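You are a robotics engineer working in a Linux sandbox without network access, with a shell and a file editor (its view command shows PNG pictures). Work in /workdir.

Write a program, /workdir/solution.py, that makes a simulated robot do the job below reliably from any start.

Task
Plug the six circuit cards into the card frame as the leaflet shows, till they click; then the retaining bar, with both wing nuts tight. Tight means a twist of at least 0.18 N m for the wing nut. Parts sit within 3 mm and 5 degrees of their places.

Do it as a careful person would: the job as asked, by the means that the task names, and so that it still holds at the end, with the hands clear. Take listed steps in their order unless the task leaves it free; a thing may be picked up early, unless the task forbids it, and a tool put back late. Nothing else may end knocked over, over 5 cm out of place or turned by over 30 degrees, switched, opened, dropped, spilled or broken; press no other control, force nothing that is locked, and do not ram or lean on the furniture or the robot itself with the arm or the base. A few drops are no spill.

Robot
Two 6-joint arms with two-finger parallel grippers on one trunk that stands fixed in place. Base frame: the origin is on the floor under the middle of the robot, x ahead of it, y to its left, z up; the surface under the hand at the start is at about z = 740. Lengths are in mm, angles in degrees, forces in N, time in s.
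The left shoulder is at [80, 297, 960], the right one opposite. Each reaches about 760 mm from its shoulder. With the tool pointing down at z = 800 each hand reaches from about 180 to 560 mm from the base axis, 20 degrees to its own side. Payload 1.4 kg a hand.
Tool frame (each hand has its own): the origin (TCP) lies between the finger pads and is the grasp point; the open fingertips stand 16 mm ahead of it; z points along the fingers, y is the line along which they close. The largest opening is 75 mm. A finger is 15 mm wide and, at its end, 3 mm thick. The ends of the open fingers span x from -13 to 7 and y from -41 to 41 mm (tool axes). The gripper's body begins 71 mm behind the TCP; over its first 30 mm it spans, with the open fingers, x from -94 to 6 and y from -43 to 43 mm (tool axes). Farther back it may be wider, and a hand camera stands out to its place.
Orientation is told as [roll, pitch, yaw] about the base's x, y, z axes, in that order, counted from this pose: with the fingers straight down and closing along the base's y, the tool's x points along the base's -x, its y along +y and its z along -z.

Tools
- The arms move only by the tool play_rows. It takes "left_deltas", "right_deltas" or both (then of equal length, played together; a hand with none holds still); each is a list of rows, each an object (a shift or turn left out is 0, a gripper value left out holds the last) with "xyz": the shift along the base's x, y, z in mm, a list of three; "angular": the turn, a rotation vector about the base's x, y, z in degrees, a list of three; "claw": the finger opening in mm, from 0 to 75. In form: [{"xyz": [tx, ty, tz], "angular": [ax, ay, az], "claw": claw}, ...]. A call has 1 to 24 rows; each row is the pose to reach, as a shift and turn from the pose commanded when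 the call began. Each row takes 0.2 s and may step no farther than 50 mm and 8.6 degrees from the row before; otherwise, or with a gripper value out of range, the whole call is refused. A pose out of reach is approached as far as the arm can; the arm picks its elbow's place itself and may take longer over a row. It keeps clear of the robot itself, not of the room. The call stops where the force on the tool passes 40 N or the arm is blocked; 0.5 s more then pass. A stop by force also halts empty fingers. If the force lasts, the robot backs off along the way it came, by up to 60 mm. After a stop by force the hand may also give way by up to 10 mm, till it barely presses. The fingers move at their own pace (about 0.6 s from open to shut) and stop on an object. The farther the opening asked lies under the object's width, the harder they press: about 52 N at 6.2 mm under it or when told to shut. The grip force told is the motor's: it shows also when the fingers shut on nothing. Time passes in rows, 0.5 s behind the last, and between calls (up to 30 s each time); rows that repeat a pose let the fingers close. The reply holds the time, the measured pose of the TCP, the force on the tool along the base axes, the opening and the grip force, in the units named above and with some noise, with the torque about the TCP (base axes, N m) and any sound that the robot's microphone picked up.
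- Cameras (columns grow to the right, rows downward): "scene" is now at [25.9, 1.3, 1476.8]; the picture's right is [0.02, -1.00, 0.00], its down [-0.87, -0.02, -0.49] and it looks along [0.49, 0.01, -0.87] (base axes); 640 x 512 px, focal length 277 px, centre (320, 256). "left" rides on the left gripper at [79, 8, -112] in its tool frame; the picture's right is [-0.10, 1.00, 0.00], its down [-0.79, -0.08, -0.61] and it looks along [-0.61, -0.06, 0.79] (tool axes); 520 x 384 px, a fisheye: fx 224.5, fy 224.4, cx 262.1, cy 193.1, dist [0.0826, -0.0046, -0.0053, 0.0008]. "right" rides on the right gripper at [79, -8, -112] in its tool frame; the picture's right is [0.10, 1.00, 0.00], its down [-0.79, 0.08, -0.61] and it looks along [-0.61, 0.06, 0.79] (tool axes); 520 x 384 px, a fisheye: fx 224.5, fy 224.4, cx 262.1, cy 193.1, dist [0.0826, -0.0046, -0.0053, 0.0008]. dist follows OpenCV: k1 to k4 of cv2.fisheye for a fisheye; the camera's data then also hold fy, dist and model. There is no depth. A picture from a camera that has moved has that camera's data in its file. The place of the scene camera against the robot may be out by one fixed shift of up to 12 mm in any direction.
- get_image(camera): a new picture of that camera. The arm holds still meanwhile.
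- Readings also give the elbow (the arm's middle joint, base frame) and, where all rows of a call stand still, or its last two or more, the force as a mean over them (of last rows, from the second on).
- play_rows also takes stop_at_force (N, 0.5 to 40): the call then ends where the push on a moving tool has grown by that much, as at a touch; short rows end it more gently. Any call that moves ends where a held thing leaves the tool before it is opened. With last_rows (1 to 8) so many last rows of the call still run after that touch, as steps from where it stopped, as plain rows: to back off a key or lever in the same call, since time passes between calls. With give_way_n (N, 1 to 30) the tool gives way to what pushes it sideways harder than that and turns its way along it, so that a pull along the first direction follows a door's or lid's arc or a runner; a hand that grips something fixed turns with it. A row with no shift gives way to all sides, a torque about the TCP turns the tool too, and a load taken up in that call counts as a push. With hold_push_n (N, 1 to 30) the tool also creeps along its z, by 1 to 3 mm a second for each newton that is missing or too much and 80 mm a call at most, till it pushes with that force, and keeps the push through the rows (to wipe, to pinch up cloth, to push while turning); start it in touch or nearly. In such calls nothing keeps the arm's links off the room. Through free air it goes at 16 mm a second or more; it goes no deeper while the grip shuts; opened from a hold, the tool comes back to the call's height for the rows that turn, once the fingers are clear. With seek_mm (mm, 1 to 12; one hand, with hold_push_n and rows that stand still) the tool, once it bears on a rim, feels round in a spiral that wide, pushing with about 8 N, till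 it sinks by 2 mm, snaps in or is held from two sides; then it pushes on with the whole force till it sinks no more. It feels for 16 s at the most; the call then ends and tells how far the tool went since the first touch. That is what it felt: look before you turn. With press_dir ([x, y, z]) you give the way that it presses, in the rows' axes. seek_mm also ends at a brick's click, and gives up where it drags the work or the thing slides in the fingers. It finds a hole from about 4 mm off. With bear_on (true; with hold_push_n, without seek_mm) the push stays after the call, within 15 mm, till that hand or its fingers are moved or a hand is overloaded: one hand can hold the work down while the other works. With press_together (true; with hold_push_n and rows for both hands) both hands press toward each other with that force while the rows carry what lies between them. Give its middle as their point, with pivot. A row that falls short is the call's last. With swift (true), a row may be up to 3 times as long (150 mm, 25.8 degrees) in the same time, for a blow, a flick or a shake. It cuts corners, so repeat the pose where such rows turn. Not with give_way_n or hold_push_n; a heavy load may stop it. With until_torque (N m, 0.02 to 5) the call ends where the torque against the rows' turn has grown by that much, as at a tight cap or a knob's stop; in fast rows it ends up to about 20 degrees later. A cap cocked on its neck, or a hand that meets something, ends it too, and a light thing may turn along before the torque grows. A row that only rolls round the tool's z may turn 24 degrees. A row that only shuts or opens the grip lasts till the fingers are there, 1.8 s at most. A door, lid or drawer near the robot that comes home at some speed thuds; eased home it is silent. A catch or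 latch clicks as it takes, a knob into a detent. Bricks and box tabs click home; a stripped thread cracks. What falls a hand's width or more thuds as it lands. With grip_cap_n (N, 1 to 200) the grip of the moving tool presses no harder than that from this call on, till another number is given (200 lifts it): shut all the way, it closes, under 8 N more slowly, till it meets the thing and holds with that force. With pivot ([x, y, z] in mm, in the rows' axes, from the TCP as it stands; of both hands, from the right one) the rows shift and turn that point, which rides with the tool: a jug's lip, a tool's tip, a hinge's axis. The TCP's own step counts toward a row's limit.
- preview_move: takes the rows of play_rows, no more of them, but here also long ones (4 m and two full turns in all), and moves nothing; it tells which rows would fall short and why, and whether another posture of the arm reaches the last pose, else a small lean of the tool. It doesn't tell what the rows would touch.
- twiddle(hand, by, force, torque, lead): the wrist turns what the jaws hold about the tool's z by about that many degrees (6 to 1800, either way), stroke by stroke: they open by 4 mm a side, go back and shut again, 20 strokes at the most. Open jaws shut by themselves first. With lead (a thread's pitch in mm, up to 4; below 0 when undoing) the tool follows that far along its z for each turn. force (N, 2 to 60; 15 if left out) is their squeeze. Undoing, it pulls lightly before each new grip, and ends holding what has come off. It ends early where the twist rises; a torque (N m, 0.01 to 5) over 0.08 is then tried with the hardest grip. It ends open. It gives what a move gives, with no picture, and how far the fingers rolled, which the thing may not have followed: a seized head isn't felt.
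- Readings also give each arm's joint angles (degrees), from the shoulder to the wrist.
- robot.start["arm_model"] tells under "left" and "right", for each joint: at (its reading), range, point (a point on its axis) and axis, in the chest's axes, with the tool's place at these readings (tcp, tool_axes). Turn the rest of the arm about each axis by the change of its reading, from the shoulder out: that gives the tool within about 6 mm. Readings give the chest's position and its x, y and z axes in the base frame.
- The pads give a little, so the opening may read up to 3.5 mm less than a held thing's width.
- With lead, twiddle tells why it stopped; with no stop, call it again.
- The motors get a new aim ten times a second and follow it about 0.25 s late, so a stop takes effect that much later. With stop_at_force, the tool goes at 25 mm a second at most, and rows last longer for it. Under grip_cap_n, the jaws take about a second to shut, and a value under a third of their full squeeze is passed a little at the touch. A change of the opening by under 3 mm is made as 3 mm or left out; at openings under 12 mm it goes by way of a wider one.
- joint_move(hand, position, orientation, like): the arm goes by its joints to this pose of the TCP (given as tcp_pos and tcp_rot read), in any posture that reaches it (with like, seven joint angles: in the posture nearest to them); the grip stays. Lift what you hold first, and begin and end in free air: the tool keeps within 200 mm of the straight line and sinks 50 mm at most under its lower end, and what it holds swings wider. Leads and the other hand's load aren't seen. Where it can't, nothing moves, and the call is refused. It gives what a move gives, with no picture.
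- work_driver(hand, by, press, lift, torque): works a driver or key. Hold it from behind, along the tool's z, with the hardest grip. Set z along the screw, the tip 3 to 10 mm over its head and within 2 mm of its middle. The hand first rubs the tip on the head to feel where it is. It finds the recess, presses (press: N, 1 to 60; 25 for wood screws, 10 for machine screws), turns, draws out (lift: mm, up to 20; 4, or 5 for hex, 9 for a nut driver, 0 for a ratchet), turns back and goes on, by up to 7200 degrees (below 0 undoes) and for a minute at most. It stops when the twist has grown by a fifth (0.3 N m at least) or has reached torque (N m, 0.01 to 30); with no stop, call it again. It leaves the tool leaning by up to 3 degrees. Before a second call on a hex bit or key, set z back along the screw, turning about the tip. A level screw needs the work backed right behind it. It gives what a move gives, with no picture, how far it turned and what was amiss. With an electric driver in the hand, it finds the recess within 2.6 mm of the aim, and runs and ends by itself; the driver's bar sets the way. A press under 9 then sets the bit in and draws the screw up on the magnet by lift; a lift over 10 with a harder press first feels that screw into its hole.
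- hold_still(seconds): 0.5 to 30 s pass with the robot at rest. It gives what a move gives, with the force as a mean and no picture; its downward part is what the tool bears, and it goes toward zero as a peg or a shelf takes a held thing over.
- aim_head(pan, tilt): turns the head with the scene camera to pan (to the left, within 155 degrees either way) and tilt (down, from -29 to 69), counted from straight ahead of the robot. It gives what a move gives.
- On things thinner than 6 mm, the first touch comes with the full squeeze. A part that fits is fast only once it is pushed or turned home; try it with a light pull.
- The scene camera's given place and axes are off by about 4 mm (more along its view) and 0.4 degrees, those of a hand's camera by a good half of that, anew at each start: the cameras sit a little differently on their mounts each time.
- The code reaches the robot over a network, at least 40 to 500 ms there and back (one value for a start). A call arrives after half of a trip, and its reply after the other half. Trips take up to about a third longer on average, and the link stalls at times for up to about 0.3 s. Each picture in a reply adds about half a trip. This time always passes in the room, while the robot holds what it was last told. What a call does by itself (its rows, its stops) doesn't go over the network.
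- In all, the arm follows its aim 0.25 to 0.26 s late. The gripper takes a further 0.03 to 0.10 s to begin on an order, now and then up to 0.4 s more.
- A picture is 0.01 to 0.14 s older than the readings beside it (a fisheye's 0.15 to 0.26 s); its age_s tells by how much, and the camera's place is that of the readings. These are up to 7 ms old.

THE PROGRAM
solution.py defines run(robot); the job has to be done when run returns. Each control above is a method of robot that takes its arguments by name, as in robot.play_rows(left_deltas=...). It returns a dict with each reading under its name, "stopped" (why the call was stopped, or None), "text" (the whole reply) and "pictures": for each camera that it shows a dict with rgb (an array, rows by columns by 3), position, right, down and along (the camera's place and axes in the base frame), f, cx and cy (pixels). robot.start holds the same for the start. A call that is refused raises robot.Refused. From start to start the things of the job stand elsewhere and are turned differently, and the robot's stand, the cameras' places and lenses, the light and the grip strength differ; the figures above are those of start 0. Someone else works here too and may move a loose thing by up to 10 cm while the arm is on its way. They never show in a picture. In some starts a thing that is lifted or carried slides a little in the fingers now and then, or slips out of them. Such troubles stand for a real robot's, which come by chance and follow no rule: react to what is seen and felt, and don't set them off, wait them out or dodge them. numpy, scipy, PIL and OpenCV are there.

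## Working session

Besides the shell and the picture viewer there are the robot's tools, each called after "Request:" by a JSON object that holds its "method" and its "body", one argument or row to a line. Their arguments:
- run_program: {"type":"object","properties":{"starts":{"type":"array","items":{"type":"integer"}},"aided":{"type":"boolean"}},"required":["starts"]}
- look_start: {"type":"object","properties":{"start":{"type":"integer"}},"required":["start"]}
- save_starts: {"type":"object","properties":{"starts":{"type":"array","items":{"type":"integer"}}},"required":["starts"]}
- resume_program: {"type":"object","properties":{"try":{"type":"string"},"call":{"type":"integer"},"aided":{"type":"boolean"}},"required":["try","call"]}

Start 0 reads:
time: 0.0
left_tcp_pos: [304.6, 250.7, 972.7]
left_tcp_rot: [0.1, -0.1, 0.0]
left_contact_force: [-0.1, 0.1, 0.3]
left_torque: [-0.01, 0.02, 0.06]
left_gripper_width: 74.9
left_grasp_force: 0.1
left_joint angles: [9.8, 4.5, 0.0, 101.6, 73.9, 90.2, 9.8]
left_elbow: [100.1, 292.9, 1223.0]
right_tcp_pos: [271.5, -16.2, 974.4]
right_tcp_rot: [0.5, 0.1, 0.4]
right_contact_force: [0.2, -0.7, 1.0]
right_torque: [-0.01, 0.01, 0.0]
right_gripper_width: 74.9
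right_grasp_force: 0.0
right_joint angles: [47.8, 24.4, 0.0, 76.2, 79.1, 89.5, 47.5]
right_elbow: [146.9, -204.1, 1200.0]
chest position: [-0.0, -0.0, 960.1]
chest axes: [[1.0, 0.0, 0.0], [0.0, 1.0, 0.0], [0.0, 0.0, 1.0]]
head pan, tilt: [1.0, 61.0]
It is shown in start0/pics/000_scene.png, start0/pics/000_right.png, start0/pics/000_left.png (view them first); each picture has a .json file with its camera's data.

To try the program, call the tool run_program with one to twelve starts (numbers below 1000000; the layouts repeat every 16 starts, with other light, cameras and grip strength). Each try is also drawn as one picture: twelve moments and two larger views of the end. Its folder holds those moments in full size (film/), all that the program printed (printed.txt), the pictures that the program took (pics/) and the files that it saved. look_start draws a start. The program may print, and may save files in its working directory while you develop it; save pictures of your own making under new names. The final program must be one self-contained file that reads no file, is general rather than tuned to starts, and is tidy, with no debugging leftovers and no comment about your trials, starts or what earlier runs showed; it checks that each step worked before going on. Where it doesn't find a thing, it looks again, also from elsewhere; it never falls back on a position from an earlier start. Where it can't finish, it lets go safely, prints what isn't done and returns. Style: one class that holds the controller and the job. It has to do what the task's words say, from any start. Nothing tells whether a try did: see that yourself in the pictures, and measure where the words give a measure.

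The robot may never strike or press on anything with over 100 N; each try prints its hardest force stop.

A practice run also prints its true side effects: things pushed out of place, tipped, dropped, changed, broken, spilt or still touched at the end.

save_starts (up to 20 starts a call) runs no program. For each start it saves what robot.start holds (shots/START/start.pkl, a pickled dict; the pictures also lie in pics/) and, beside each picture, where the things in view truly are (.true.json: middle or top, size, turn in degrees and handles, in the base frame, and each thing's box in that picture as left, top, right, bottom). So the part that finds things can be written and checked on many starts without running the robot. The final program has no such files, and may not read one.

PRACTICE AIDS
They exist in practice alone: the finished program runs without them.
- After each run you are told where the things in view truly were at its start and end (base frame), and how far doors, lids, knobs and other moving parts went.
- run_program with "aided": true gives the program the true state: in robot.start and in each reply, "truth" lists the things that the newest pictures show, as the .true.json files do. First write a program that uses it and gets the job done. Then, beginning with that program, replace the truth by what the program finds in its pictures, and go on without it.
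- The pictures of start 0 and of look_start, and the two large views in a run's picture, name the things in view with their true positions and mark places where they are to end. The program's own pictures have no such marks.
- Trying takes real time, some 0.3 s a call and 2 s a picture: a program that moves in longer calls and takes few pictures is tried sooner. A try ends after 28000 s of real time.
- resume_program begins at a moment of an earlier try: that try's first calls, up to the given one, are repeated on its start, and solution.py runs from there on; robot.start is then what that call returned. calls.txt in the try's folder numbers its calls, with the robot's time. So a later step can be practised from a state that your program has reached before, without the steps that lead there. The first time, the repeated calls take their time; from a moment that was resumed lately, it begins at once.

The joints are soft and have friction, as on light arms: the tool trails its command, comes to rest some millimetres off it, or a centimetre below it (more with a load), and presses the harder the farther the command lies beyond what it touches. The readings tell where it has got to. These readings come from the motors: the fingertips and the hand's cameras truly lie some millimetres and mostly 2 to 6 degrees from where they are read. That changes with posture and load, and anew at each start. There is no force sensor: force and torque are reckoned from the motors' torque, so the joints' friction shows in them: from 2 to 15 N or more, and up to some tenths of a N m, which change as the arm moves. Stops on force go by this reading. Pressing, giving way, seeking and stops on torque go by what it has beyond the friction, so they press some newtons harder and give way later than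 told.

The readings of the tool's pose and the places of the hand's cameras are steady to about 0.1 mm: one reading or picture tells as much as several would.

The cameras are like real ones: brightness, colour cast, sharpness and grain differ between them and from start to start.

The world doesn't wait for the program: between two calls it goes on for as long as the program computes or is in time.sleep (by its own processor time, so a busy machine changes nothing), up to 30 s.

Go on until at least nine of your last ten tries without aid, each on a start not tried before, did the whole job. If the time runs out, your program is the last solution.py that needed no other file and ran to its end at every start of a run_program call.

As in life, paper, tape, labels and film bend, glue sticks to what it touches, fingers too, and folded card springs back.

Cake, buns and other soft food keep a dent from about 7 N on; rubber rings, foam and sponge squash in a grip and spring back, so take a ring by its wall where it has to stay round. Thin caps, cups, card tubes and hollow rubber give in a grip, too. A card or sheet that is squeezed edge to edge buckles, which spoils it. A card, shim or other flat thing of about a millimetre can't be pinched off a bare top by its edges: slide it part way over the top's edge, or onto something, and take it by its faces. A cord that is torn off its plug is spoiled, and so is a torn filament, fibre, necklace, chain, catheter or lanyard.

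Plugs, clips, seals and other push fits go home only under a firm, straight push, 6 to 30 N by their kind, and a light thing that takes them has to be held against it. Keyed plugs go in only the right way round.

```bash
cd /workdir; ls -laR . | head -50; nproc; free -g; python3 -c "import cv2, numpy, scipy; print(cv2.__version__, numpy.__version__, scipy.__version__)"; python3 --version
```

```text
.:
total 16
drwxr-xr-x  4 agent agent 4096 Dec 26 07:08 .
drwxr-xr-x 22 root  root  4096 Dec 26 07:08 ..
drwxr-xr-x  2 agent agent 4096 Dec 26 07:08 pics
drwxr-xr-x  3 agent agent 4096 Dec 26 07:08 start0

./pics:
total 8
drwxr-xr-x 2 agent agent 4096 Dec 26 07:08 .
drwxr-xr-x 4 agent agent 4096 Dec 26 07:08 ..

./start0:
total 12
drwxr-xr-x 3 agent agent 4096 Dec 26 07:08 .
drwxr-xr-x 4 agent agent 4096 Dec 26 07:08 ..
drwxr-xr-x 2 agent agent 4096 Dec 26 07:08 pics

./start0/pics:
total 1124
drwxr-xr-x 2 agent agent   4096 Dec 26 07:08 .
drwxr-xr-x 3 agent agent   4096 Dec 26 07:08 ..
-rw-r--r-- 1 agent agent    274 Jan  1  1970 000_left.json
-rw-r--r-- 1 agent agent 293013 Jan  1  1970 000_left.png
-rw-r--r-- 1 agent agent    272 Jan  1  1970 000_right.json
-rw-r--r-- 1 agent agent 318467 Jan  1  1970 000_right.png
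-rw-r--r-- 1 agent agent    193 Jan  1  1970 000_scene.json
-rw-r--r-- 1 agent agent 512597 Jan  1  1970 000_scene.png
2
               total        used        free      shared  buff/cache   available
Mem:               3           0           3           0           0           3
Swap:              0           0           0
4.12.0 2.3.5 1.16.1
Python 3.13.15
```

View /workdir/start0/pics/000_scene.png

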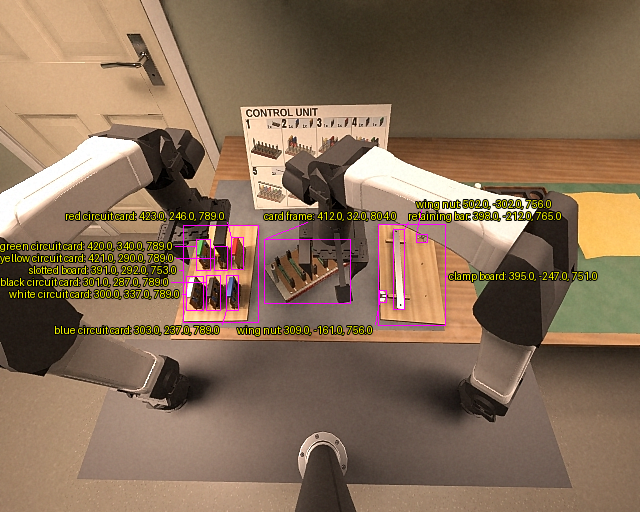

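View /workdir/start0/pics/000_right.png

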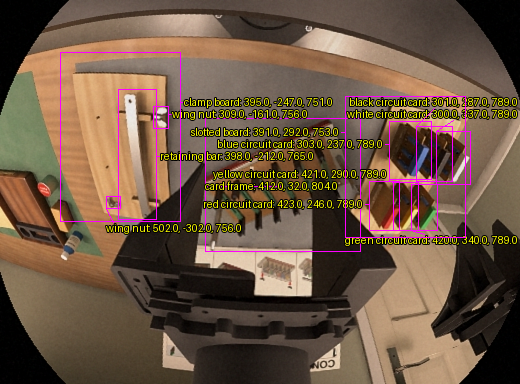

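View /workdir/start0/pics/000_left.png

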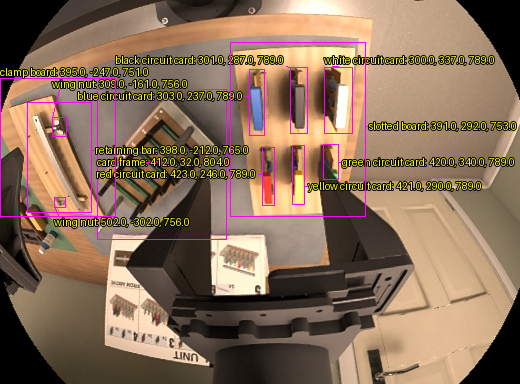

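Request:
{"method": "save_starts", "body": {
  "starts": [0,1,2,3,4,5,6,7,8,9,10,11,12,13,14,15]
}}

```text
shots/0: start.pkl, pics/000_scene.true.json, pics/000_right.true.json, pics/000_left.true.json
shots/1: start.pkl, pics/000_scene.true.json, pics/000_right.true.json, pics/000_left.true.json
shots/2: start.pkl, pics/000_scene.true.json, pics/000_right.true.json, pics/000_left.true.json
shots/3: start.pkl, pics/000_scene.true.json, pics/000_right.true.json, pics/000_left.true.json
shots/4: start.pkl, pics/000_scene.true.json, pics/000_right.true.json, pics/000_left.true.json
shots/5: start.pkl, pics/000_scene.true.json, pics/000_right.true.json, pics/000_left.true.json
shots/6: start.pkl, pics/000_scene.true.json, pics/000_right.true.json, pics/000_left.true.json
shots/7: start.pkl, pics/000_scene.true.json, pics/000_right.true.json, pics/000_left.true.json
shots/8: start.pkl, pics/000_scene.true.json, pics/000_right.true.json, pics/000_left.true.json
shots/9: start.pkl, pics/000_scene.true.json, pics/000_right.true.json, pics/000_left.true.json
shots/10: start.pkl, pics/000_scene.true.json, pics/000_right.true.json, pics/000_left.true.json
shots/11: start.pkl, pics/000_scene.true.json, pics/000_right.true.json, pics/000_left.true.json
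shots/12: start.pkl, pics/000_scene.true.json, pics/000_right.true.json, pics/000_left.true.json
shots/13: start.pkl, pics/000_scene.true.json, pics/000_right.true.json, pics/000_left.true.json
shots/14: start.pkl, pics/000_scene.true.json, pics/000_right.true.json, pics/000_left.true.json
shots/15: start.pkl, pics/000_scene.true.json, pics/000_right.true.json, pics/000_left.true.json
```

```bash
cd /workdir; cat start0/pics/*.json; ls -R shots | head -40
```

```text
{"position": [225.4, 257.6, 1084.6], "right": [0.0986, 0.9952, 0.0024], "down": [0.7859, -0.0793, 0.6133], "along": [0.6105, -0.0586, -0.7899], "f": 224.5, "cx": 262.1, "cy": 193.1, "fy": 224.4, "dist": [0.0826, -0.0046, -0.0053, 0.0008], "model": "fisheye", "age_s": 0.224}{"position": [192.3, -25.6, 1086.5], "right": [-0.1032, 0.9947, 0.009], "down": [0.7876, 0.0762, 0.6114], "along": [0.6075, 0.0703, -0.7913], "f": 224.5, "cx": 262.1, "cy": 193.1, "fy": 224.4, "dist": [0.0826, -0.0046, -0.0053, 0.0008], "model": "fisheye", "age_s": 0.211}{"position": [25.9, 1.3, 1476.8], "right": [0.0176, -0.9998, 0.0], "down": [-0.8741, -0.0154, -0.4856], "along": [0.4855, 0.0086, -0.8742], "f": 277.1, "cx": 320.0, "cy": 256.0, "age_s": 0.055}shots:
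0
1
10
11
12
13
14
15
2
3
4
5
6
7
8
9

shots/0:
pics
start.pkl

shots/0/pics:
000_left.json
000_left.png
000_left.true.json
000_right.json
000_right.png
000_right.true.json
000_scene.json
000_scene.png
000_scene.true.json

shots/1:
pics
start.pkl

shots/1/pics:
000_left.json
000_left.png
```

```bash
cd /workdir; cat shots/0/pics/000_scene.true.json; echo; python3 -c "
import pickle
s=pickle.load(open('shots/0/start.pkl','rb'))
for k,v in s.items():
    if k=='pictures':
        for c,p in v.items(): print(c,{a:(b if a!='rgb' else b.shape) for a,b in p.items()})
    else: print(k,':',v)
"
```

```text
{"time_s": 0.0, "things": [{"name": "card frame", "centre": [412.0, 32.0, 804.0], "size": [256.0, 125.0, 127.0], "yaw": -55.0, "tilt": 0, "foot_top_z": [740.0, 867.0], "box": [264, 239, 350, 303]}, {"name": "retaining bar", "centre": [398.0, -212.0, 765.0], "size": [256.0, 18.0, 7.0], "yaw": -4.0, "tilt": 0, "foot_top_z": [762.0, 769.0], "box": [393, 229, 404, 309]}, {"name": "yellow circuit card", "centre": [421.0, 290.0, 789.0], "size": [15.0, 76.0, 78.0], "yaw": -88.0, "tilt": 2, "foot_top_z": [750.0, 828.0], "box": [214, 246, 227, 270]}, {"name": "blue circuit card", "centre": [303.0, 237.0, 789.0], "size": [15.0, 76.0, 78.0], "yaw": -88.0, "tilt": 2, "foot_top_z": [750.0, 828.0], "box": [226, 275, 238, 310]}, {"name": "red circuit card", "centre": [423.0, 246.0, 789.0], "size": [15.0, 76.0, 78.0], "yaw": 92.0, "tilt": 2, "foot_top_z": [750.0, 828.0], "box": [231, 237, 243, 269]}, {"name": "white circuit card", "centre": [300.0, 337.0, 789.0], "size": [15.0, 76.0, 78.0], "yaw": -88.0, "tilt": 2, "foot_top_z": [750.0, 828.0], "box": [186, 276, 203, 310]}, {"name": "green circuit card", "centre": [420.0, 340.0, 789.0], "size": [15.0, 76.0, 78.0], "yaw": -88.0, "tilt": 2,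 "foot_top_z": [750.0, 828.0], "box": [196, 239, 210, 270]}, {"name": "black circuit card", "centre": [301.0, 287.0, 789.0], "size": [15.0, 76.0, 78.0], "yaw": -88.0, "tilt": 2, "foot_top_z": [750.0, 828.0], "box": [206, 275, 220, 310]}, {"name": "wing nut", "centre": [309.0, -161.0, 756.0], "size": [32.0, 12.0, 19.0], "yaw": 174.0, "tilt": 90, "foot_top_z": [750.0, 762.0], "box": [379, 290, 386, 302]}, {"name": "wing nut", "centre": [502.0, -302.0, 756.0], "size": [32.0, 12.0, 19.0], "yaw": -125.0, "tilt": 90, "foot_top_z": [750.0, 762.0], "box": [416, 234, 427, 242]}, {"name": "slotted board", "centre": [391.0, 292.0, 753.0], "size": [170.0, 310.0, 26.0], "yaw": -88.0, "tilt": 0, "foot_top_z": [740.0, 766.0], "box": [183, 225, 258, 322]}, {"name": "clamp board", "centre": [395.0, -247.0, 751.0], "size": [170.0, 310.0, 22.0], "yaw": -94.0, "tilt": 0, "foot_top_z": [740.0, 762.0], "box": [378, 224, 445, 325]}]}
stopped : None
text : time: 0.0
left_tcp_pos: [304.6, 250.7, 972.7]
left_tcp_rot: [0.1, -0.1, 0.0]
left_contact_force: [-0.1, 0.1, 0.3]
left_torque: [-0.01, 0.02, 0.06]
left_gripper_width: 74.9
left_grasp_force: 0.1
left_joint angles: [9.8, 4.5, 0.0, 101.6, 73.9, 90.2, 9.8]
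left_elbow: [100.1, 292.9, 1223.0]
right_tcp_pos: [271.5, -16.2, 974.4]
right_tcp_rot: [0.5, 0.1, 0.4]
right_contact_force: [0.2, -0.7, 1.0]
right_torque: [-0.01, 0.01, 0.0]
right_gripper_width: 74.9
right_grasp_force: 0.0
right_joint angles: [47.8, 24.4, 0.0, 76.2, 79.1, 89.5, 47.5]
right_elbow: [146.9, -204.1, 1200.0]
chest position: [-0.0, -0.0, 960.1]
chest axes: [[1.0, 0.0, 0.0], [0.0, 1.0, 0.0], [0.0, 0.0, 1.0]]
head pan, tilt: [1.0, 61.0]
time : 0.0
left_tcp_pos : [304.6, 250.7, 972.7]
left_tcp_rot : [0.1, -0.1, 0.0]
left_contact_force : [-0.1, 0.1, 0.3]
left_torque : [-0.01, 0.02, 0.06]
left_gripper_width : 74.9
left_grasp_force : 0.1
left_joint angles : [9.8, 4.5, 0.0, 101.6, 73.9, 90.2, 9.8]
left_elbow : [100.1, 292.9, 1223.0]
right_tcp_pos : [271.5, -16.2, 974.4]
right_tcp_rot : [0.5, 0.1, 0.4]
right_contact_force : [0.2, -0.7, 1.0]
right_torque : [-0.01, 0.01, 0.0]
right_gripper_width : 74.9
right_grasp_force : 0.0
right_joint angles : [47.8, 24.4, 0.0, 76.2, 79.1, 89.5, 47.5]
right_elbow : [146.9, -204.1, 1200.0]
chest position : [-0.0, -0.0, 960.1]
chest axes : [[1.0, 0.0, 0.0], [0.0, 1.0, 0.0], [0.0, 0.0, 1.0]]
head pan, tilt : [1.0, 61.0]
scene {'position': array([2.5900e+01, 1.3000e+00, 1.4768e+03]), 'right': array([ 0.0176, -0.9998,  0.    ]), 'down': array([-0.8741, -0.0154, -0.4856]), 'along': array([ 0.4855,  0.0086, -0.8742]), 'f': 277.1, 'cx': 320.0, 'cy': 256.0, 'age_s': 0.055, 'rgb': (512, 640, 3)}
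right {'position': array([ 192.3,  -25.6, 1086.5]), 'right': array([-0.1032,  0.9947,  0.009 ]), 'down': array([0.7876, 0.0762, 0.6114]), 'along': array([ 0.6075,  0.0703, -0.7913]), 'f': 224.5, 'cx': 262.1, 'cy': 193.1, 'fy': 224.4, 'dist': array([ 0.0826, -0.0046, -0.0053,  0.0008]), 'model': 'fisheye', 'age_s': 0.211, 'rgb': (384, 520, 3)}
left {'position': array([ 225.4,  257.6, 1084.6]), 'right': array([0.0986, 0.9952, 0.0024]), 'down': array([ 0.7859, -0.0793,  0.6133]), 'along': array([ 0.6105, -0.0586, -0.7899]), 'f': 224.5, 'cx': 262.1, 'cy': 193.1, 'fy': 224.4, 'dist': array([ 0.0826, -0.0046, -0.0053,  0.0008]), 'model': 'fisheye', 'age_s': 0.224, 'rgb': (384, 520, 3)}
arm_model : {'left': {'at': [9.79, 4.48, 0.0, 101.55, 73.91, 90.15, 9.76], 'range': [[-148.0, 173.0], [-88.0, 118.0], [0.0, 0.0], [2.0, 175.0], [-88.0, 88.0], [2.0, 178.0], [-118.0, 118.0]], 'point': [[60.0, 300.0, -40.9], [79.7, 296.6, 0.0], [79.7, 296.6, 0.0], [100.0, 293.1, 263.2], [348.4, 250.2, 253.2], [387.4, 243.5, 179.2], [348.5, 250.3, 143.9]], 'axis': [[0.0, 0.0, -1.0], [0.1701, 0.9854, 0.0], [0.0, 0.0, 0.0], [0.1701, 0.9854, 0.0], [0.1701, 0.9854, 0.0], [0.9854, -0.1701, 0.001], [-0.0014, -0.0024, 1.0]], 'slides': [False, False, False, False, False, False, False], 'tcp': [304.7, 250.6, 12.8], 'tool_axes': [[-1.0, 0.0006, -0.0014], [0.0006, 1.0, 0.0024], [0.0014, 0.0024, -1.0]]}, 'right': {'at': [47.84, 24.39, 0.0, 76.16, 79.14, 89.55, 47.48], 'range': [[-148.0, 173.0], [-88.0, 118.0], [0.0, 0.0], [2.0, 175.0], [-88.0, 88.0], [2.0, 178.0], [-118.0, 118.0]], 'point': [[60.0, -300.0, -40.9], [73.4, -285.2, 0.0], [73.4, -285.2, 0.0], [146.6, -204.3, 240.4], [315.6, -17.7, 254.5], [342.4, 11.9, 180.8], [315.8, -17.1, 145.2]], 'axis': [[0.0, 0.0, 1.0], [-0.7413, 0.6712, 0.0], [0.0, 0.0, 0.0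], [-0.7413, 0.6712, 0.0], [-0.7413, 0.6712, 0.0], [-0.6712, -0.7413, -0.0052], [-0.0023, 0.0092, -1.0]], 'slides': [False, False, False, False, False, False, False], 'tcp': [271.5, -16.1, 14.4], 'tool_axes': [[-1.0, -0.0063, 0.0023], [-0.0063, 0.9999, 0.0092], [-0.0023, 0.0092, -1.0]]}}
```

```bash
cd /workdir; mkdir -p tmp; python3 -c "
import cv2, numpy as np
ims=[cv2.imread(f'shots/{i}/pics/000_scene.png')[60:380,100:540] for i in range(16)]
g=np.vstack([np.hstack(ims[r*4:r*4+4]) for r in range(4)])
cv2.imwrite('tmp/all.png',g)
"
```

```text
(no output)
```

View /workdir/tmp/all.png

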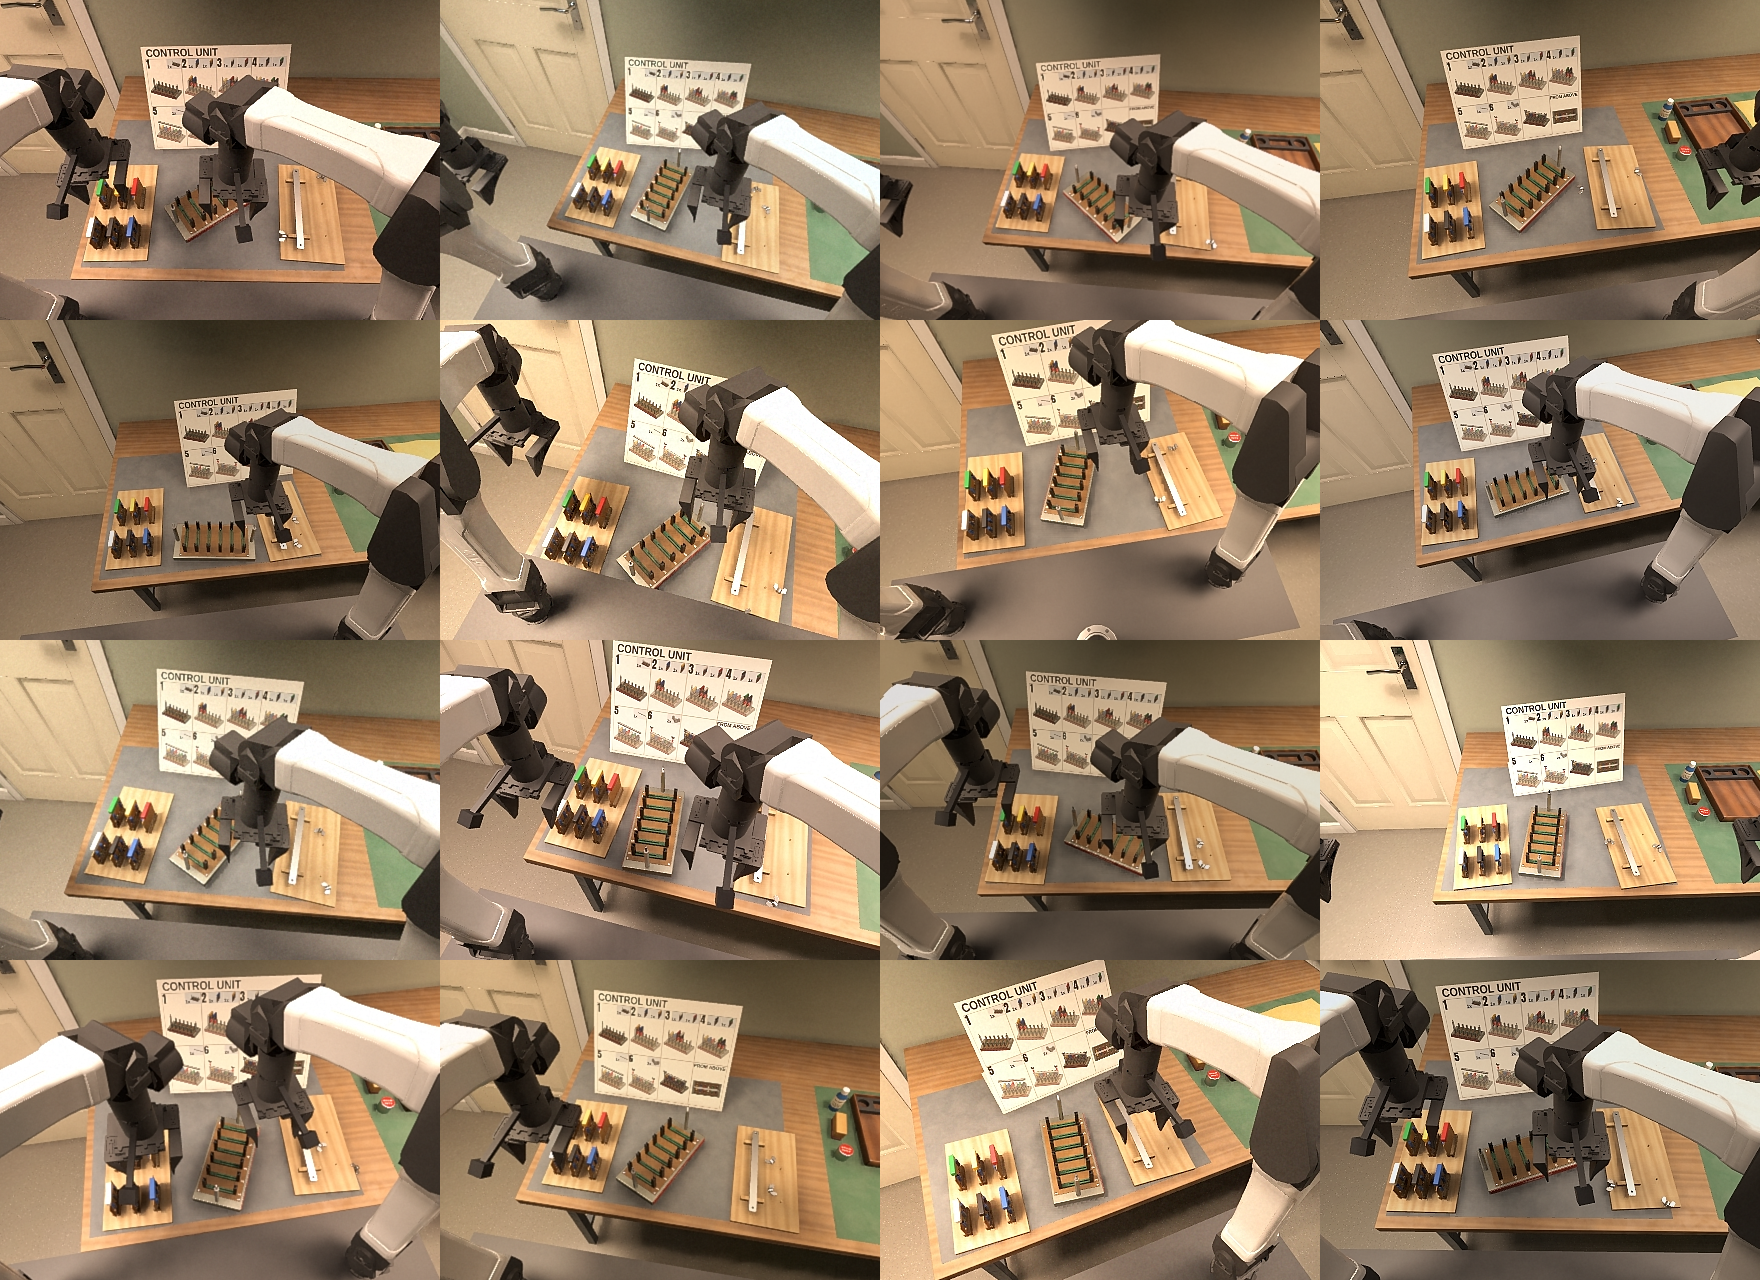

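```bash
cd /workdir; python3 -c "
import json,pickle
for i in range(16):
    t={}
    for c in ['scene','left','right']:
        for th in json.load(open(f'shots/{i}/pics/000_{c}.true.json'))['things']:
            t[(th['name'],tuple(th['centre']))]=th
    s=pickle.load(open(f'shots/{i}/start.pkl','rb'))
    print('---',i,s['left_tcp_pos'],s['right_tcp_pos'],s['chest position'],s['head pan, tilt'],s['scene']['position'] if 'scene' in s else '', s['scene']['f'], s['left']['f'],s['right']['f'])
    for k,th in sorted(t.items()):
        print('   ',th['name'][:14].ljust(14),th['centre'],th['yaw'],th['tilt'],th['foot_top_z'], {a:b for a,b in th.items() if a not in ('name','centre','yaw','tilt','foot_top_z','size','box')} or '')
" > tmp/truth.txt; grep -E "^---|frame|board|wing|bar" tmp/truth.txt; sed -n 14,28p tmp/truth.txt
```

```text
Traceback (most recent call last):
  File "<string>", line 9, in <module>
    print('---',i,s['left_tcp_pos'],s['right_tcp_pos'],s['chest position'],s['head pan, tilt'],s['scene']['position'] if 'scene' in s else '', s['scene']['f'], s['left']['f'],s['right']['f'])
                                                                                                                                               ~^^^^^^^^^
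KeyError: 'scene'
```

Request:
{"method": "look_start", "body": {
  "start": 3
}}

```text
time: 0.0
left_tcp_pos: [252.8, 475.9, 971.7]
left_tcp_rot: [0.7, 0.0, 0.2]
left_contact_force: [0.5, -0.2, 0.8]
left_torque: [-0.01, -0.02, -0.01]
left_gripper_width: 75.0
left_grasp_force: 0.1
left_joint angles: [-36.3, 4.7, 0.0, 101.6, 73.3, 90.6, -36.1]
left_elbow: [93.0, 324.9, 1223.0]
right_tcp_pos: [272.4, -450.3, 971.8]
right_tcp_rot: [-0.6, 0.4, -0.2]
right_contact_force: [0.7, -0.5, 0.0]
right_torque: [0.01, 0.0, 0.01]
right_gripper_width: 75.0
right_grasp_force: 0.1
right_joint angles: [-30.0, 5.5, 0.0, 100.7, 73.8, 90.8, -29.8]
right_elbow: [98.9, -323.0, 1223.0]
chest position: [0.0, -0.1, 960.0]
chest axes: [[1.0, 0.0004, 0.0], [-0.0004, 1.0, 0.0], [0.0, 0.0, 1.0]]
head pan, tilt: [-8.2, 57.9]
pictures: runs/002_start3/pics/000_scene.png, runs/002_start3/pics/000_right.png, runs/002_start3/pics/000_left.png
```

```bash
cd /workdir; python3 -c "
import json,pickle
for i in range(16):
    t={}
    for c in ['scene','left','right']:
        for th in json.load(open(f'shots/{i}/pics/000_{c}.true.json'))['things']:
            t[(th['name'],tuple(th['centre']))]=th
    s=pickle.load(open(f'shots/{i}/start.pkl','rb'))
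    p=s['pictures']
    print('---',i,s['left_tcp_pos'],s['right_tcp_pos'],s['chest position'],s['head pan, tilt'],p['scene']['position'], p['scene']['f'], p['left']['f'],p['right']['f'])
    for k,th in sorted(t.items()):
        print('   ',th['name'][:14].ljust(14),th['centre'],th['yaw'],th['tilt'],th['foot_top_z'], {a:b for a,b in th.items() if a not in ('name','centre','yaw','tilt','foot_top_z','size','box')} or '')
" > tmp/truth.txt; grep -E "^---|frame|board|wing|bar" tmp/truth.txt; sed -n 14,28p tmp/truth.txt
```

```text
--- 0 [304.6, 250.7, 972.7] [271.5, -16.2, 974.4] [-0.0, -0.0, 960.1] [1.0, 61.0] [2.5900e+01 1.3000e+00 1.4768e+03] 277.1 224.5 224.5
    card frame     [412.0, 32.0, 804.0] -55.0 0 [740.0, 867.0] 
    clamp board    [395.0, -247.0, 751.0] -94.0 0 [740.0, 762.0] 
    retaining bar  [398.0, -212.0, 765.0] -4.0 0 [762.0, 769.0] 
    slotted board  [391.0, 292.0, 753.0] -88.0 0 [740.0, 766.0] 
    wing nut       [309.0, -161.0, 756.0] 174.0 90 [750.0, 762.0] 
    wing nut       [502.0, -302.0, 756.0] -125.0 90 [750.0, 762.0] 
--- 1 [202.9, 520.5, 971.0] [268.6, -44.9, 974.6] [0.1, 0.1, 959.8] [13.7, 59.9] [  25.3   17.4 1478.2] 244.1 224.5 224.5
    card frame     [443.0, 101.0, 804.0] 168.0 0 [740.0, 867.0] 
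    clamp board    [415.0, -202.0, 751.0] -90.0 0 [740.0, 762.0] 
    retaining bar  [414.0, -167.0, 765.0] 0.0 0 [762.0, 769.0] 
    slotted board  [437.0, 314.0, 753.0] -91.0 0 [740.0, 766.0] 
    wing nut       [464.0, -244.0, 756.0] -142.0 90 [750.0, 762.0] 
    wing nut       [534.0, -208.0, 756.0] -78.0 90 [750.0, 762.0] 
--- 2 [219.7, 510.4, 972.4] [265.2, -67.4, 973.5] [0.1, 0.1, 960.1] [4.6, 58.7] [  28.8    6.1 1479.9] 249.2 224.5 224.5
    card frame     [442.0, 33.0, 804.0] -131.0 0 [740.0, 867.0] 
    clamp board    [476.0, -236.0, 751.0] -95.0 0 [740.0, 762.0] 
    retaining bar  [478.0, -201.0, 765.0] -5.0 0 [762.0, 769.0] 
    slotted board  [491.0, 278.0, 753.0] -91.0 0 [740.0, 766.0] 
    wing nut       [334.0, -309.0, 756.0] -123.0 90 [750.0, 762.0] 
    wing nut       [517.0, -160.0, 756.0] -137.0 90 [750.0, 762.0] 
--- 3 [252.8, 475.9, 971.7] [272.4, -450.3, 971.8] [0.0, -0.1, 960.0] [-8.2, 57.9] [  29.3  -10.8 1480.8] 282.4 224.5 224.5
    card frame     [495.0, -63.0, 804.0] -50.0 0 [740.0, 867.0] 
    clamp board    [493.0, -324.0, 751.0] -96.0 0 [740.0, 762.0] 
    retaining bar  [496.0, -290.0, 765.0] -6.0 0 [762.0, 769.0] 
    slotted board  [489.0, 185.0, 753.0] -87.0 0 [740.0, 766.0] 
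    wing nut       [490.0, -209.0, 746.0] -1.0 115 [736.0, 755.0] 
    wing nut       [522.0, -401.0, 756.0] -1.0 90 [750.0, 762.0] 
--- 4 [244.5, 484.2, 971.8] [308.3, -129.5, 973.8] [0.0, 0.1, 959.9] [-6.5, 57.3] [  30.3   -8.7 1481.6] 249.6 224.5 224.5
    card frame     [402.0, -33.0, 804.0] 83.0 0 [740.0, 867.0] 
    clamp board    [477.0, -276.0, 751.0] -87.0 0 [740.0, 762.0] 
    retaining bar  [475.0, -241.0, 765.0] 3.0 0 [762.0, 769.0] 
    slotted board  [501.0, 224.0, 753.0] -91.0 0 [740.0, 766.0] 
    wing nut       [366.0, -297.0, 756.0] 19.0 90 [750.0, 762.0] 
    wing nut       [457.0, -317.0, 756.0] -3.0 90 [750.0, 762.0] 
--- 5 [321.0, 422.1, 973.5] [276.1, 2.7, 997.1] [-0.1, -0.1, 960.1] [15.2, 61.8] [  22.3   18.6 1475.8] 283.2 224.5 224.5
    card frame     [304.0, 74.0, 804.0] -33.0 0 [740.0, 867.0] 
    clamp board    [348.0, -161.0, 751.0] -94.0 0 [740.0, 762.0] 
    retaining bar  [350.0, -126.0, 765.0] -4.0 0 [762.0, 769.0] 
    slotted board  [316.0, 318.0, 753.0] -89.0 0 [740.0, 766.0] 
    wing nut       [187.0, -162.0, 749.0] 33.0 75 [734.0, 763.0] 
    wing nut       [269.0, -230.0, 756.0] 71.0 90 [750.0, 762.0] 
--- 6 [234.8, 492.1, 972.1] [316.7, -101.6, 974.0] [-0.1, 0.3, 959.9] [-9.3, 68.8] [  13.9   -9.9 1467.9] 264.9 224.5 224.5
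    card frame     [395.0, 10.0, 804.0] 162.0 0 [740.0, 867.0] 
    clamp board    [370.0, -316.0, 751.0] -84.0 0 [740.0, 762.0] 
    retaining bar  [367.0, -281.0, 765.0] 6.0 0 [762.0, 769.0] 
    slotted board  [386.0, 239.0, 753.0] -92.0 0 [740.0, 766.0] 
    wing nut       [303.0, -244.0, 756.0] 85.0 90 [750.0, 762.0] 
    wing nut       [475.0, -330.0, 756.0] 104.0 90 [750.0, 762.0] 
--- 7 [258.7, 467.6, 971.7] [303.9, -134.7, 973.5] [-0.0, -0.1, 960.1] [-13.8, 64.1] [  19.6  -16.1 1473. ] 253.7 224.5 224.5
    card frame     [462.0, -70.0, 804.0] 97.0 0 [740.0, 867.0] 
    clamp board    [491.0, -321.0, 751.0] -91.0 0 [740.0, 762.0] 
    retaining bar  [492.0, -286.0, 765.0] -1.0 0 [762.0, 769.0] 
    slotted board  [493.0, 181.0, 753.0] -95.0 0 [740.0, 766.0] 
    wing nut       [344.0, -352.0, 756.0] 160.0 90 [750.0, 762.0] 
    wing nut       [519.0, -326.0, 756.0] -13.0 90 [750.0, 762.0] 
--- 8 [210.7, 513.5, 972.8] [272.5, -26.4, 974.1] [-0.0, -0.1, 960.1] [4.5, 59.9] [  27.1    5.7 1478.2] 287.0 224.5 224.5
    card frame     [426.0, 61.0, 804.0] 148.0 0 [740.0, 867.0] 
    clamp board    [425.0, -208.0, 751.0] -100.0 0 [740.0, 762.0] 
    retaining bar  [431.0, -173.0, 765.0] -10.0 0 [762.0, 769.0] 
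    slotted board  [443.0, 308.0, 753.0] -96.0 0 [740.0, 766.0] 
    wing nut       [305.0, -244.0, 756.0] -164.0 90 [750.0, 762.0] 
    wing nut       [480.0, -243.0, 756.0] -114.0 90 [750.0, 762.0] 
--- 9 [288.4, 335.0, 972.5] [270.8, -25.2, 974.1] [0.0, -0.2, 959.9] [14.0, 59.6] [  25.6   17.9 1478.6] 320.3 224.5 224.5
    card frame     [452.0, 140.0, 804.0] -175.0 0 [740.0, 867.0] 
    clamp board    [490.0, -170.0, 751.0] -90.0 0 [740.0, 762.0] 
    retaining bar  [490.0, -135.0, 765.0] 0.0 0 [762.0, 769.0] 
    slotted board  [497.0, 323.0, 753.0] -92.0 0 [740.0, 766.0] 
    wing nut       [329.0, -181.0, 749.0] 137.0 75 [734.0, 763.0] 
    wing nut       [432.0, -79.0, 749.0] -40.0 76 [734.0, 763.0] 
--- 10 [323.7, 227.6, 997.2] [264.9, -68.5, 973.2] [0.1, 0.2, 960.1] [-1.0, 61.3] [ 2.5500e+01 -1.2000e+00  1.4764e+03] 266.8 224.5 224.5
    card frame     [392.0, -31.0, 804.0] -115.0 0 [740.0, 867.0] 
    clamp board    [424.0, -284.0, 751.0] -89.0 0 [740.0, 762.0] 
    retaining bar  [423.0, -249.0, 765.0] 1.0 0 [762.0, 769.0] 
    slotted board  [423.0, 236.0, 753.0] -94.0 0 [740.0, 766.0] 
    wing nut       [312.0, -296.0, 756.0] 51.0 90 [750.0, 762.0] 
    wing nut       [383.0, -298.0, 756.0] 169.0 90 [750.0, 762.0] 
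--- 11 [259.3, 465.4, 972.7] [266.3, -456.5, 997.7] [0.0, -0.0, 960.0] [-1.5, 55.2] [  33.4   -2.1 1484.5] 273.4 224.5 224.5
    card frame     [527.0, -30.0, 804.0] -9.0 0 [740.0, 867.0] 
    clamp board    [521.0, -316.0, 751.0] -84.0 0 [740.0, 762.0] 
    retaining bar  [518.0, -281.0, 765.0] 6.0 0 [762.0, 769.0] 
    wing nut       [491.0, -387.0, 756.0] -146.0 90 [750.0, 762.0] 
    wing nut       [518.0, -237.0, 756.0] -97.0 90 [750.0, 762.0] 
--- 12 [264.2, 76.3, 973.6] [295.7, -154.4, 974.4] [0.1, 0.1, 960.0] [-9.1, 63.0] [  22.3  -10.9 1474.3] 293.8 224.5 224.5
    card frame     [365.0, -87.0, 804.0] -23.0 0 [740.0, 867.0] 
    clamp board    [394.0, -337.0, 751.0] -94.0 0 [740.0, 762.0] 
    retaining bar  [396.0, -302.0, 765.0] -4.0 0 [762.0, 769.0] 
    slotted board  [382.0, 156.0, 753.0] -92.0 0 [740.0, 766.0] 
    wing nut       [292.0, -419.0, 750.0] -163.0 66 [738.0, 762.0] 
    wing nut       [368.0, -346.0, 756.0] -55.0 90 [750.0, 762.0] 
--- 13 [277.5, 281.1, 995.2] [299.1, -399.2, 970.0] [-0.0, -0.1, 959.8] [9.8, 58.0] [  28.8   12.9 1480.7] 302.0 224.5 224.5
    card frame     [469.0, 80.0, 804.0] -27.0 0 [740.0, 867.0] 
    clamp board    [471.0, -207.0, 751.0] -92.0 0 [740.0, 762.0] 
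    retaining bar  [473.0, -172.0, 765.0] -2.0 0 [762.0, 769.0] 
    slotted board  [497.0, 307.0, 753.0] -90.0 0 [740.0, 766.0] 
    wing nut       [419.0, -221.0, 756.0] 14.0 90 [750.0, 762.0] 
    wing nut       [512.0, -221.0, 756.0] 126.0 90 [750.0, 762.0] 
--- 14 [280.5, 434.5, 971.7] [338.5, -244.1, 973.4] [-0.0, 0.2, 960.0] [-22.6, 58.4] [  23.6  -29.  1480.2] 322.7 224.5 224.5
    card frame     [469.0, -125.0, 804.0] -9.0 0 [740.0, 867.0] 
    clamp board    [479.0, -345.0, 751.0] -95.0 0 [740.0, 762.0] 
    retaining bar  [482.0, -310.0, 765.0] -5.0 0 [762.0, 769.0] 
    slotted board  [476.0, 101.0, 753.0] -94.0 0 [740.0, 766.0] 
    wing nut       [497.0, -424.0, 756.0] -111.0 90 [750.0, 762.0] 
    wing nut       [548.0, -392.0, 756.0] 27.0 90 [750.0, 762.0] 
--- 15 [320.7, 232.7, 1001.8] [269.7, -47.9, 973.6] [-0.0, 0.0, 959.9] [0.5, 60.0] [2.7300e+01 6.0000e-01 1.4782e+03] 315.0 224.5 224.5
    card frame     [427.0, 31.0, 804.0] -70.0 0 [740.0, 867.0] 
    clamp board    [448.0, -249.0, 751.0] -87.0 0 [740.0, 762.0] 
    retaining bar  [446.0, -214.0, 765.0] 3.0 0 [762.0, 769.0] 
    slotted board  [434.0, 292.0, 753.0] -91.0 0 [740.0, 766.0] 
    wing nut       [306.0, -308.0, 756.0] 59.0 90 [750.0, 762.0] 
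    wing nut       [350.0, -173.0, 756.0] 168.0 90 [750.0, 762.0] 
--- 1 [202.9, 520.5, 971.0] [268.6, -44.9, 974.6] [0.1, 0.1, 959.8] [13.7, 59.9] [  25.3   17.4 1478.2] 244.1 224.5 224.5
    black circuit  [347.0, 312.0, 789.0] -91.0 2 [750.0, 828.0] 
    blue circuit c [347.0, 262.0, 789.0] -91.0 2 [750.0, 828.0] 
    card frame     [443.0, 101.0, 804.0] 168.0 0 [740.0, 867.0] 
    clamp board    [415.0, -202.0, 751.0] -90.0 0 [740.0, 762.0] 
    green circuit  [468.0, 361.0, 789.0] -91.0 2 [750.0, 828.0] 
    red circuit ca [467.0, 266.0, 789.0] 89.0 2 [750.0, 828.0] 
    retaining bar  [414.0, -167.0, 765.0] 0.0 0 [762.0, 769.0] 
    slotted board  [437.0, 314.0, 753.0] -91.0 0 [740.0, 766.0] 
    white circuit  [348.0, 362.0, 789.0] -91.0 2 [750.0, 828.0] 
    wing nut       [464.0, -244.0, 756.0] -142.0 90 [750.0, 762.0] 
    wing nut       [534.0, -208.0, 756.0] -78.0 90 [750.0, 762.0] 
    yellow circuit [467.0, 311.0, 789.0] -91.0 2 [750.0, 828.0] 
--- 2 [219.7, 510.4, 972.4] [265.2, -67.4, 973.5] [0.1, 0.1, 960.1] [4.6, 58.7] [  28.8    6.1 1479.9] 249.2 224.5 224.5
    black circuit  [401.0, 278.0, 789.0] -91.0 2 [750.0, 828.0] 
```

View /workdir/runs/002_start3/pics/000_scene.png

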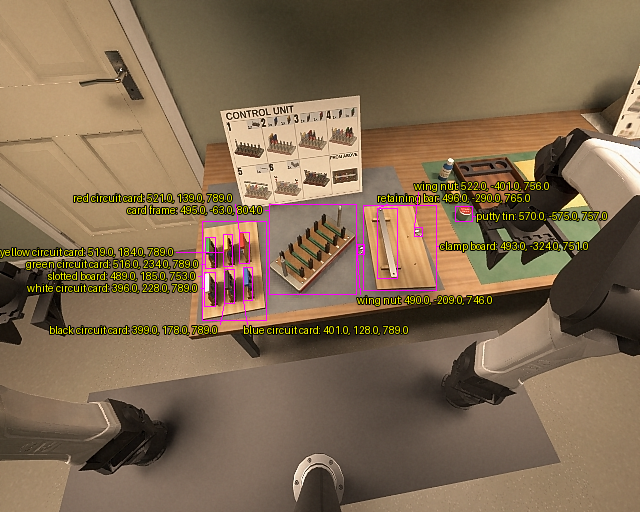

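```bash
cd /workdir; mkdir -p dev; cat > dev/base.py <<'EOF'
import numpy as np, cv2, pickle, time
from scipy.spatial.transform import Rotation as Rot
R0 = np.diag([-1.0, 1.0, -1.0])
def rpy2R(rpy): return Rot.from_euler('xyz', rpy, degrees=True).as_matrix() @ R0
def R2rpy(R): return Rot.from_matrix(R @ R0).as_euler('xyz', degrees=True)
def rv2R(v): return Rot.from_rotvec(np.asarray(v, float), degrees=True).as_matrix()
def R2rv(R): return Rot.from_matrix(R).as_rotvec(degrees=True)
class Base:
    def __init__(s, robot):
        s.r = robot; s.last = robot.start; s.log = []
        s.cmd = {h: [np.array(s.last[h+'_tcp_pos'], float), rpy2R(s.last[h+'_tcp_rot'])] for h in ('left','right')}
    def pose(s, h): return np.array(s.last[h+'_tcp_pos'], float), rpy2R(s.last[h+'_tcp_rot'])
    def call(s, name, **k):
        s.last = getattr(s.r, name)(**k); return s.last
    def move(s, h, p, R=None, claw=None, step=35, astep=7, hold=0, **k):
        p0, Ra = s.cmd[h]; p = np.array(p, float); R = Ra if R is None else R
        rv = R2rv(R @ Ra.T); n = max(1, int(np.ceil(max(np.linalg.norm(p-p0)/step, np.linalg.norm(rv)/astep))))
        done = 0
        while done < n:
            m = min(24-hold, n-done)
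            rows = [dict(xyz=list((p-p0)*(i+1)/n), angular=list(rv*(i+1)/n)) for i in range(m)]
            if claw is not None: rows[0]['claw'] = claw
            done += m
            if done == n: rows += [dict(rows[-1]) for _ in range(hold)]
            s.call('play_rows', **{h+'_deltas': rows}, **k)
            if s.last['stopped']:
                print('STOP', s.last['stopped']); s.cmd[h] = list(s.pose(h)); return s.last
        s.cmd[h] = [p, R]
        return s.last
    def snap(s, cam, tag=''):
        r = s.call('get_image', camera=cam)
        s.log.append((tag, cam, r)); return r['pictures'][cam]
    def save(s): pickle.dump(s.log, open('log.pkl','wb'))
EOF
cat > dev/e1.py <<'EOF'
def run(robot):
    b = Base(robot)
    print([a for a in dir(robot) if not a.startswith('_')])
    print(robot.start.get('truth'))
    def go(h, p, rpy, tag):
        r = b.move(h, p, rpy2R(rpy), hold=2)
        print(tag, p, rpy, r[h+'_tcp_pos'], r[h+'_tcp_rot'], r[h+'_contact_force'], r[h+'_joint angles'], r['time'], list(r['pictures']) if 'pictures' in r else None)
        b.snap(h, tag)
    go('left', [420,185,930],[0,0,0],'cards')
    print(b.last['text'])
    go('left', [380,185,880],[0,0,0],'cards')
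    go('left', [480,185,880],[0,0,0],'cards')
    go('left', [460,260,880],[0,0,-80],'cards side')
    go('left', [460,110,880],[0,0,-80],'cards side')
    go('left', [480,0,930],[0,0,-40],'frame')
    go('left', [490,-40,900],[0,0,-50],'frame')
    go('left', [480,40,980],[0,-50,-15],'leaflet')
    go('left', [560,0,950],[0,-70,-15],'leaflet')
    go('left', [600,-60,930],[0,-75,-10],'leaflet')
    go('left', [600,40,930],[0,-75,-10],'leaflet')
    go('left', [300,400,980],[0,0,0],'away')
    go('right', [480,-300,900],[0,0,0],'bar')
    go('right', [500,-400,810],[0,0,0],'nut')
    go('right', [480,-205,810],[0,0,0],'nut')
    go('right', [400,-285,820],[0,0,0],'bar')
    go('right', [400,-285,950],[0,0,0],'bar')
    go('right', [480,-80,920],[0,0,40],'frame')
    go('right', [300,-400,980],[0,0,0],'away')
    b.snap('scene','scene')
    b.save()
EOF
cat dev/base.py dev/e1.py > solution.py
```

```text
(no output)
```

Request:
{"method": "run_program", "body": {
  "starts": [3],
  "aided": true
}}

```text
start 3: the program ran to its end; ended at 53 s after 39 calls; force stops 0; side effects: none; picture: runs/003_start3/film.png
truly, at the start (base frame, mm): card frame middle [495.0, -63.0, 804.0], turned -50.0 degrees; retaining bar middle [496.0, -290.0, 765.0], turned -6.0 degrees; yellow circuit card middle [519.0, 184.0, 789.0], turned -87.0 degrees; blue circuit card middle [401.0, 128.0, 789.0], turned -87.0 degrees; red circuit card middle [521.0, 139.0, 789.0], turned 93.0 degrees; white circuit card middle [396.0, 228.0, 789.0], turned -87.0 degrees; green circuit card middle [516.0, 234.0, 789.0], turned -87.0 degrees; black circuit card middle [399.0, 178.0, 789.0], turned -87.0 degrees; wing nut middle [490.0, -209.0, 746.0], turned -1.0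 degrees; wing nut middle [522.0, -401.0, 756.0], turned -1.0 degrees; clamp board middle [493.0, -324.0, 751.0], turned -96.0 degrees; putty tin middle [570.0, -575.0, 757.0], turned -100.0 degrees; slotted board middle [489.0, 185.0, 753.0], turned -87.0 degrees
truly, at the end (base frame, mm): card frame middle [495.0, -63.0, 804.0], turned -50.0 degrees; retaining bar middle [496.0, -290.0, 765.0], turned -6.0 degrees; yellow circuit card middle [519.0, 184.0, 789.0], turned -87.0 degrees; blue circuit card middle [401.0, 128.0, 789.0], turned -87.0 degrees; red circuit card middle [521.0, 139.0, 789.0], turned 93.0 degrees; white circuit card middle [396.0, 228.0, 789.0], turned -87.0 degrees; green circuit card middle [516.0, 234.0, 789.0], turned -87.0 degrees; black circuit card middle [399.0, 178.0, 789.0], turned -87.0 degrees; wing nut middle [490.0, -209.0, 746.0], turned -1.0 degrees; wing nut middle [522.0, -401.0, 756.0], turned -1.0 degrees; clamp board middle [493.0, -324.0, 751.0], turned -96.0 degrees; putty tin middle [570.0, -575.0, 757.0], turned -100.0 degrees; slotted board middle [489.0, 185.0, 753.0], turned -87.0 degrees
, 0.5] [17.3, 28.0, 0.0, 93.4, 59.3, 89.6, 17.1] 5.2 []
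cards [480, 185, 880] [0, 0, 0] [479.5, 183.7, 882.4] [-0.4, -0.3, 0.2] [-4.0, 1.6, -1.5] [14.0, 50.5, 0.0, 54.4, 74.7, 89.7, 14.2] 7.4 []
cards side [460, 260, 880] [0, 0, -80] [458.7, 257.4, 876.4] [-0.8, 0.3, -79.8] [2.8, -1.4, -0.2] [11.9, 35.6, 0.0, 81.5, 63.8, 90.0, -67.9] 11.4 []
cards side [460, 110, 880] [0, 0, -80] [459.5, 108.5, 882.7] [0.1, -0.6, -80.2] [-2.8, 1.9, -0.9] [29.8, 47.9, 0.0, 59.0, 72.7, 89.6, -50.4] 14.0 []
frame [480, 0, 930] [0, 0, -40] [465.7, 74.1, 899.4] [0.1, -0.6, -66.9] [-5.5, 4.3, -1.6] [32.1, 60.8, 0.0, 31.2, 87.5, 89.7, -34.8] 15.9 []
frame [490, -40, 900] [0, 0, -50] [465.3, 62.0, 889.2] [0.1, -0.4, -69.4] [-3.9, 2.2, -0.6] [33.5, 63.4, 0.0, 28.5, 87.6, 89.8, -35.9] 17.3 []
leaflet [480, 40, 980] [0, -50, -15] [457.7, 139.3, 964.3] [22.4, -45.3, -45.3] [2.1, -0.9, 0.7] [26.7, 3.3, 0.0, 116.8, 10.9, 98.7, -13.1] 20.8 []
leaflet [560, 0, 950] [0, -70, -15] [539.5, 103.0, 943.1] [43.3, -62.6, -61.9] [-1.4, -0.3, 0.5] [27.2, 18.8, 0.0, 120.5, -29.4, 101.3, -15.5] 23.0 []
leaflet [600, -60, 930] [0, -75, -10] [575.8, 44.9, 918.0] [52.4, -64.6, -65.0] [-2.7, 1.5, 0.6] [33.8, 34.6, 0.0, 107.0, -35.1, 113.0, -14.0] 25.3 []
leaflet [600, 40, 930] [0, -75, -10] [580.9, 141.0, 911.8] [51.4, -64.9, -63.5] [2.3, -0.7, -0.8] [22.0, 28.9, 0.0, 119.0, -42.2, 102.1, -16.7] 27.5 []
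away [300, 400, 980] [0, 0, 0] [277.3, 500.2, 965.1] [0.1, -0.7, -19.9] [-1.3, -2.2, -1.6] [-35.9, 9.6, 0.0, 97.4, 72.5, 89.5, -55.7] 31.9 []
bar [480, -300, 900] [0, 0, 0] [479.4, -301.9, 902.7] [-0.2, -0.3, 0.2] [-4.0, 0.1, -1.1] [-0.2, 46.0, 0.0, 57.8, 75.9, 90.2, -0.4] 35.1 []
nut [500, -400, 810] [0, 0, 0] [499.6, -399.6, 813.3] [-0.2, 0.2, -0.2] [-2.8, 0.7, 0.4] [-11.6, 58.8, 0.0, 54.8, 66.6, 90.2, -11.4] 37.5 []
nut [480, -205, 810] [0, 0, 0] [476.1, -207.2, 807.4] [-0.1, 0.9, 0.2] [-1.7, -0.6, -0.9] [11.4, 53.2, 0.0, 67.0, 60.7, 89.9, 11.2] 40.6 []
bar [400, -285, 820] [0, 0, 0] [398.4, -283.5, 817.3] [-0.1, 0.8, -0.2] [2.6, 0.2, 0.0] [2.5, 33.5, 0.0, 99.5, 47.8, 90.1, 2.6] 43.0 []
bar [400, -285, 950] [0, 0, 0] [398.7, -284.4, 942.9] [-0.1, 0.9, -0.1] [-1.2, 0.8, -1.7] [2.4, 25.8, 0.0, 81.4, 73.7, 90.1, 2.5] 45.5 []
frame [480, -80, 920] [0, 0, 40] [460.6, -126.7, 930.7] [0.1, -0.4, 30.9] [-5.3, -2.1, -1.3] [24.0, 53.3, 0.0, 38.1, 88.1, 89.8, -6.9] 47.9 []
away [300, -400, 980] [0, 0, 0] [279.1, -446.8, 982.4] [-0.2, 0.4, -9.0] [0.2, 0.0, -0.9] [-30.1, 7.2, 0.0, 96.4, 76.7, 90.3, -21.1] 51.8 []
```

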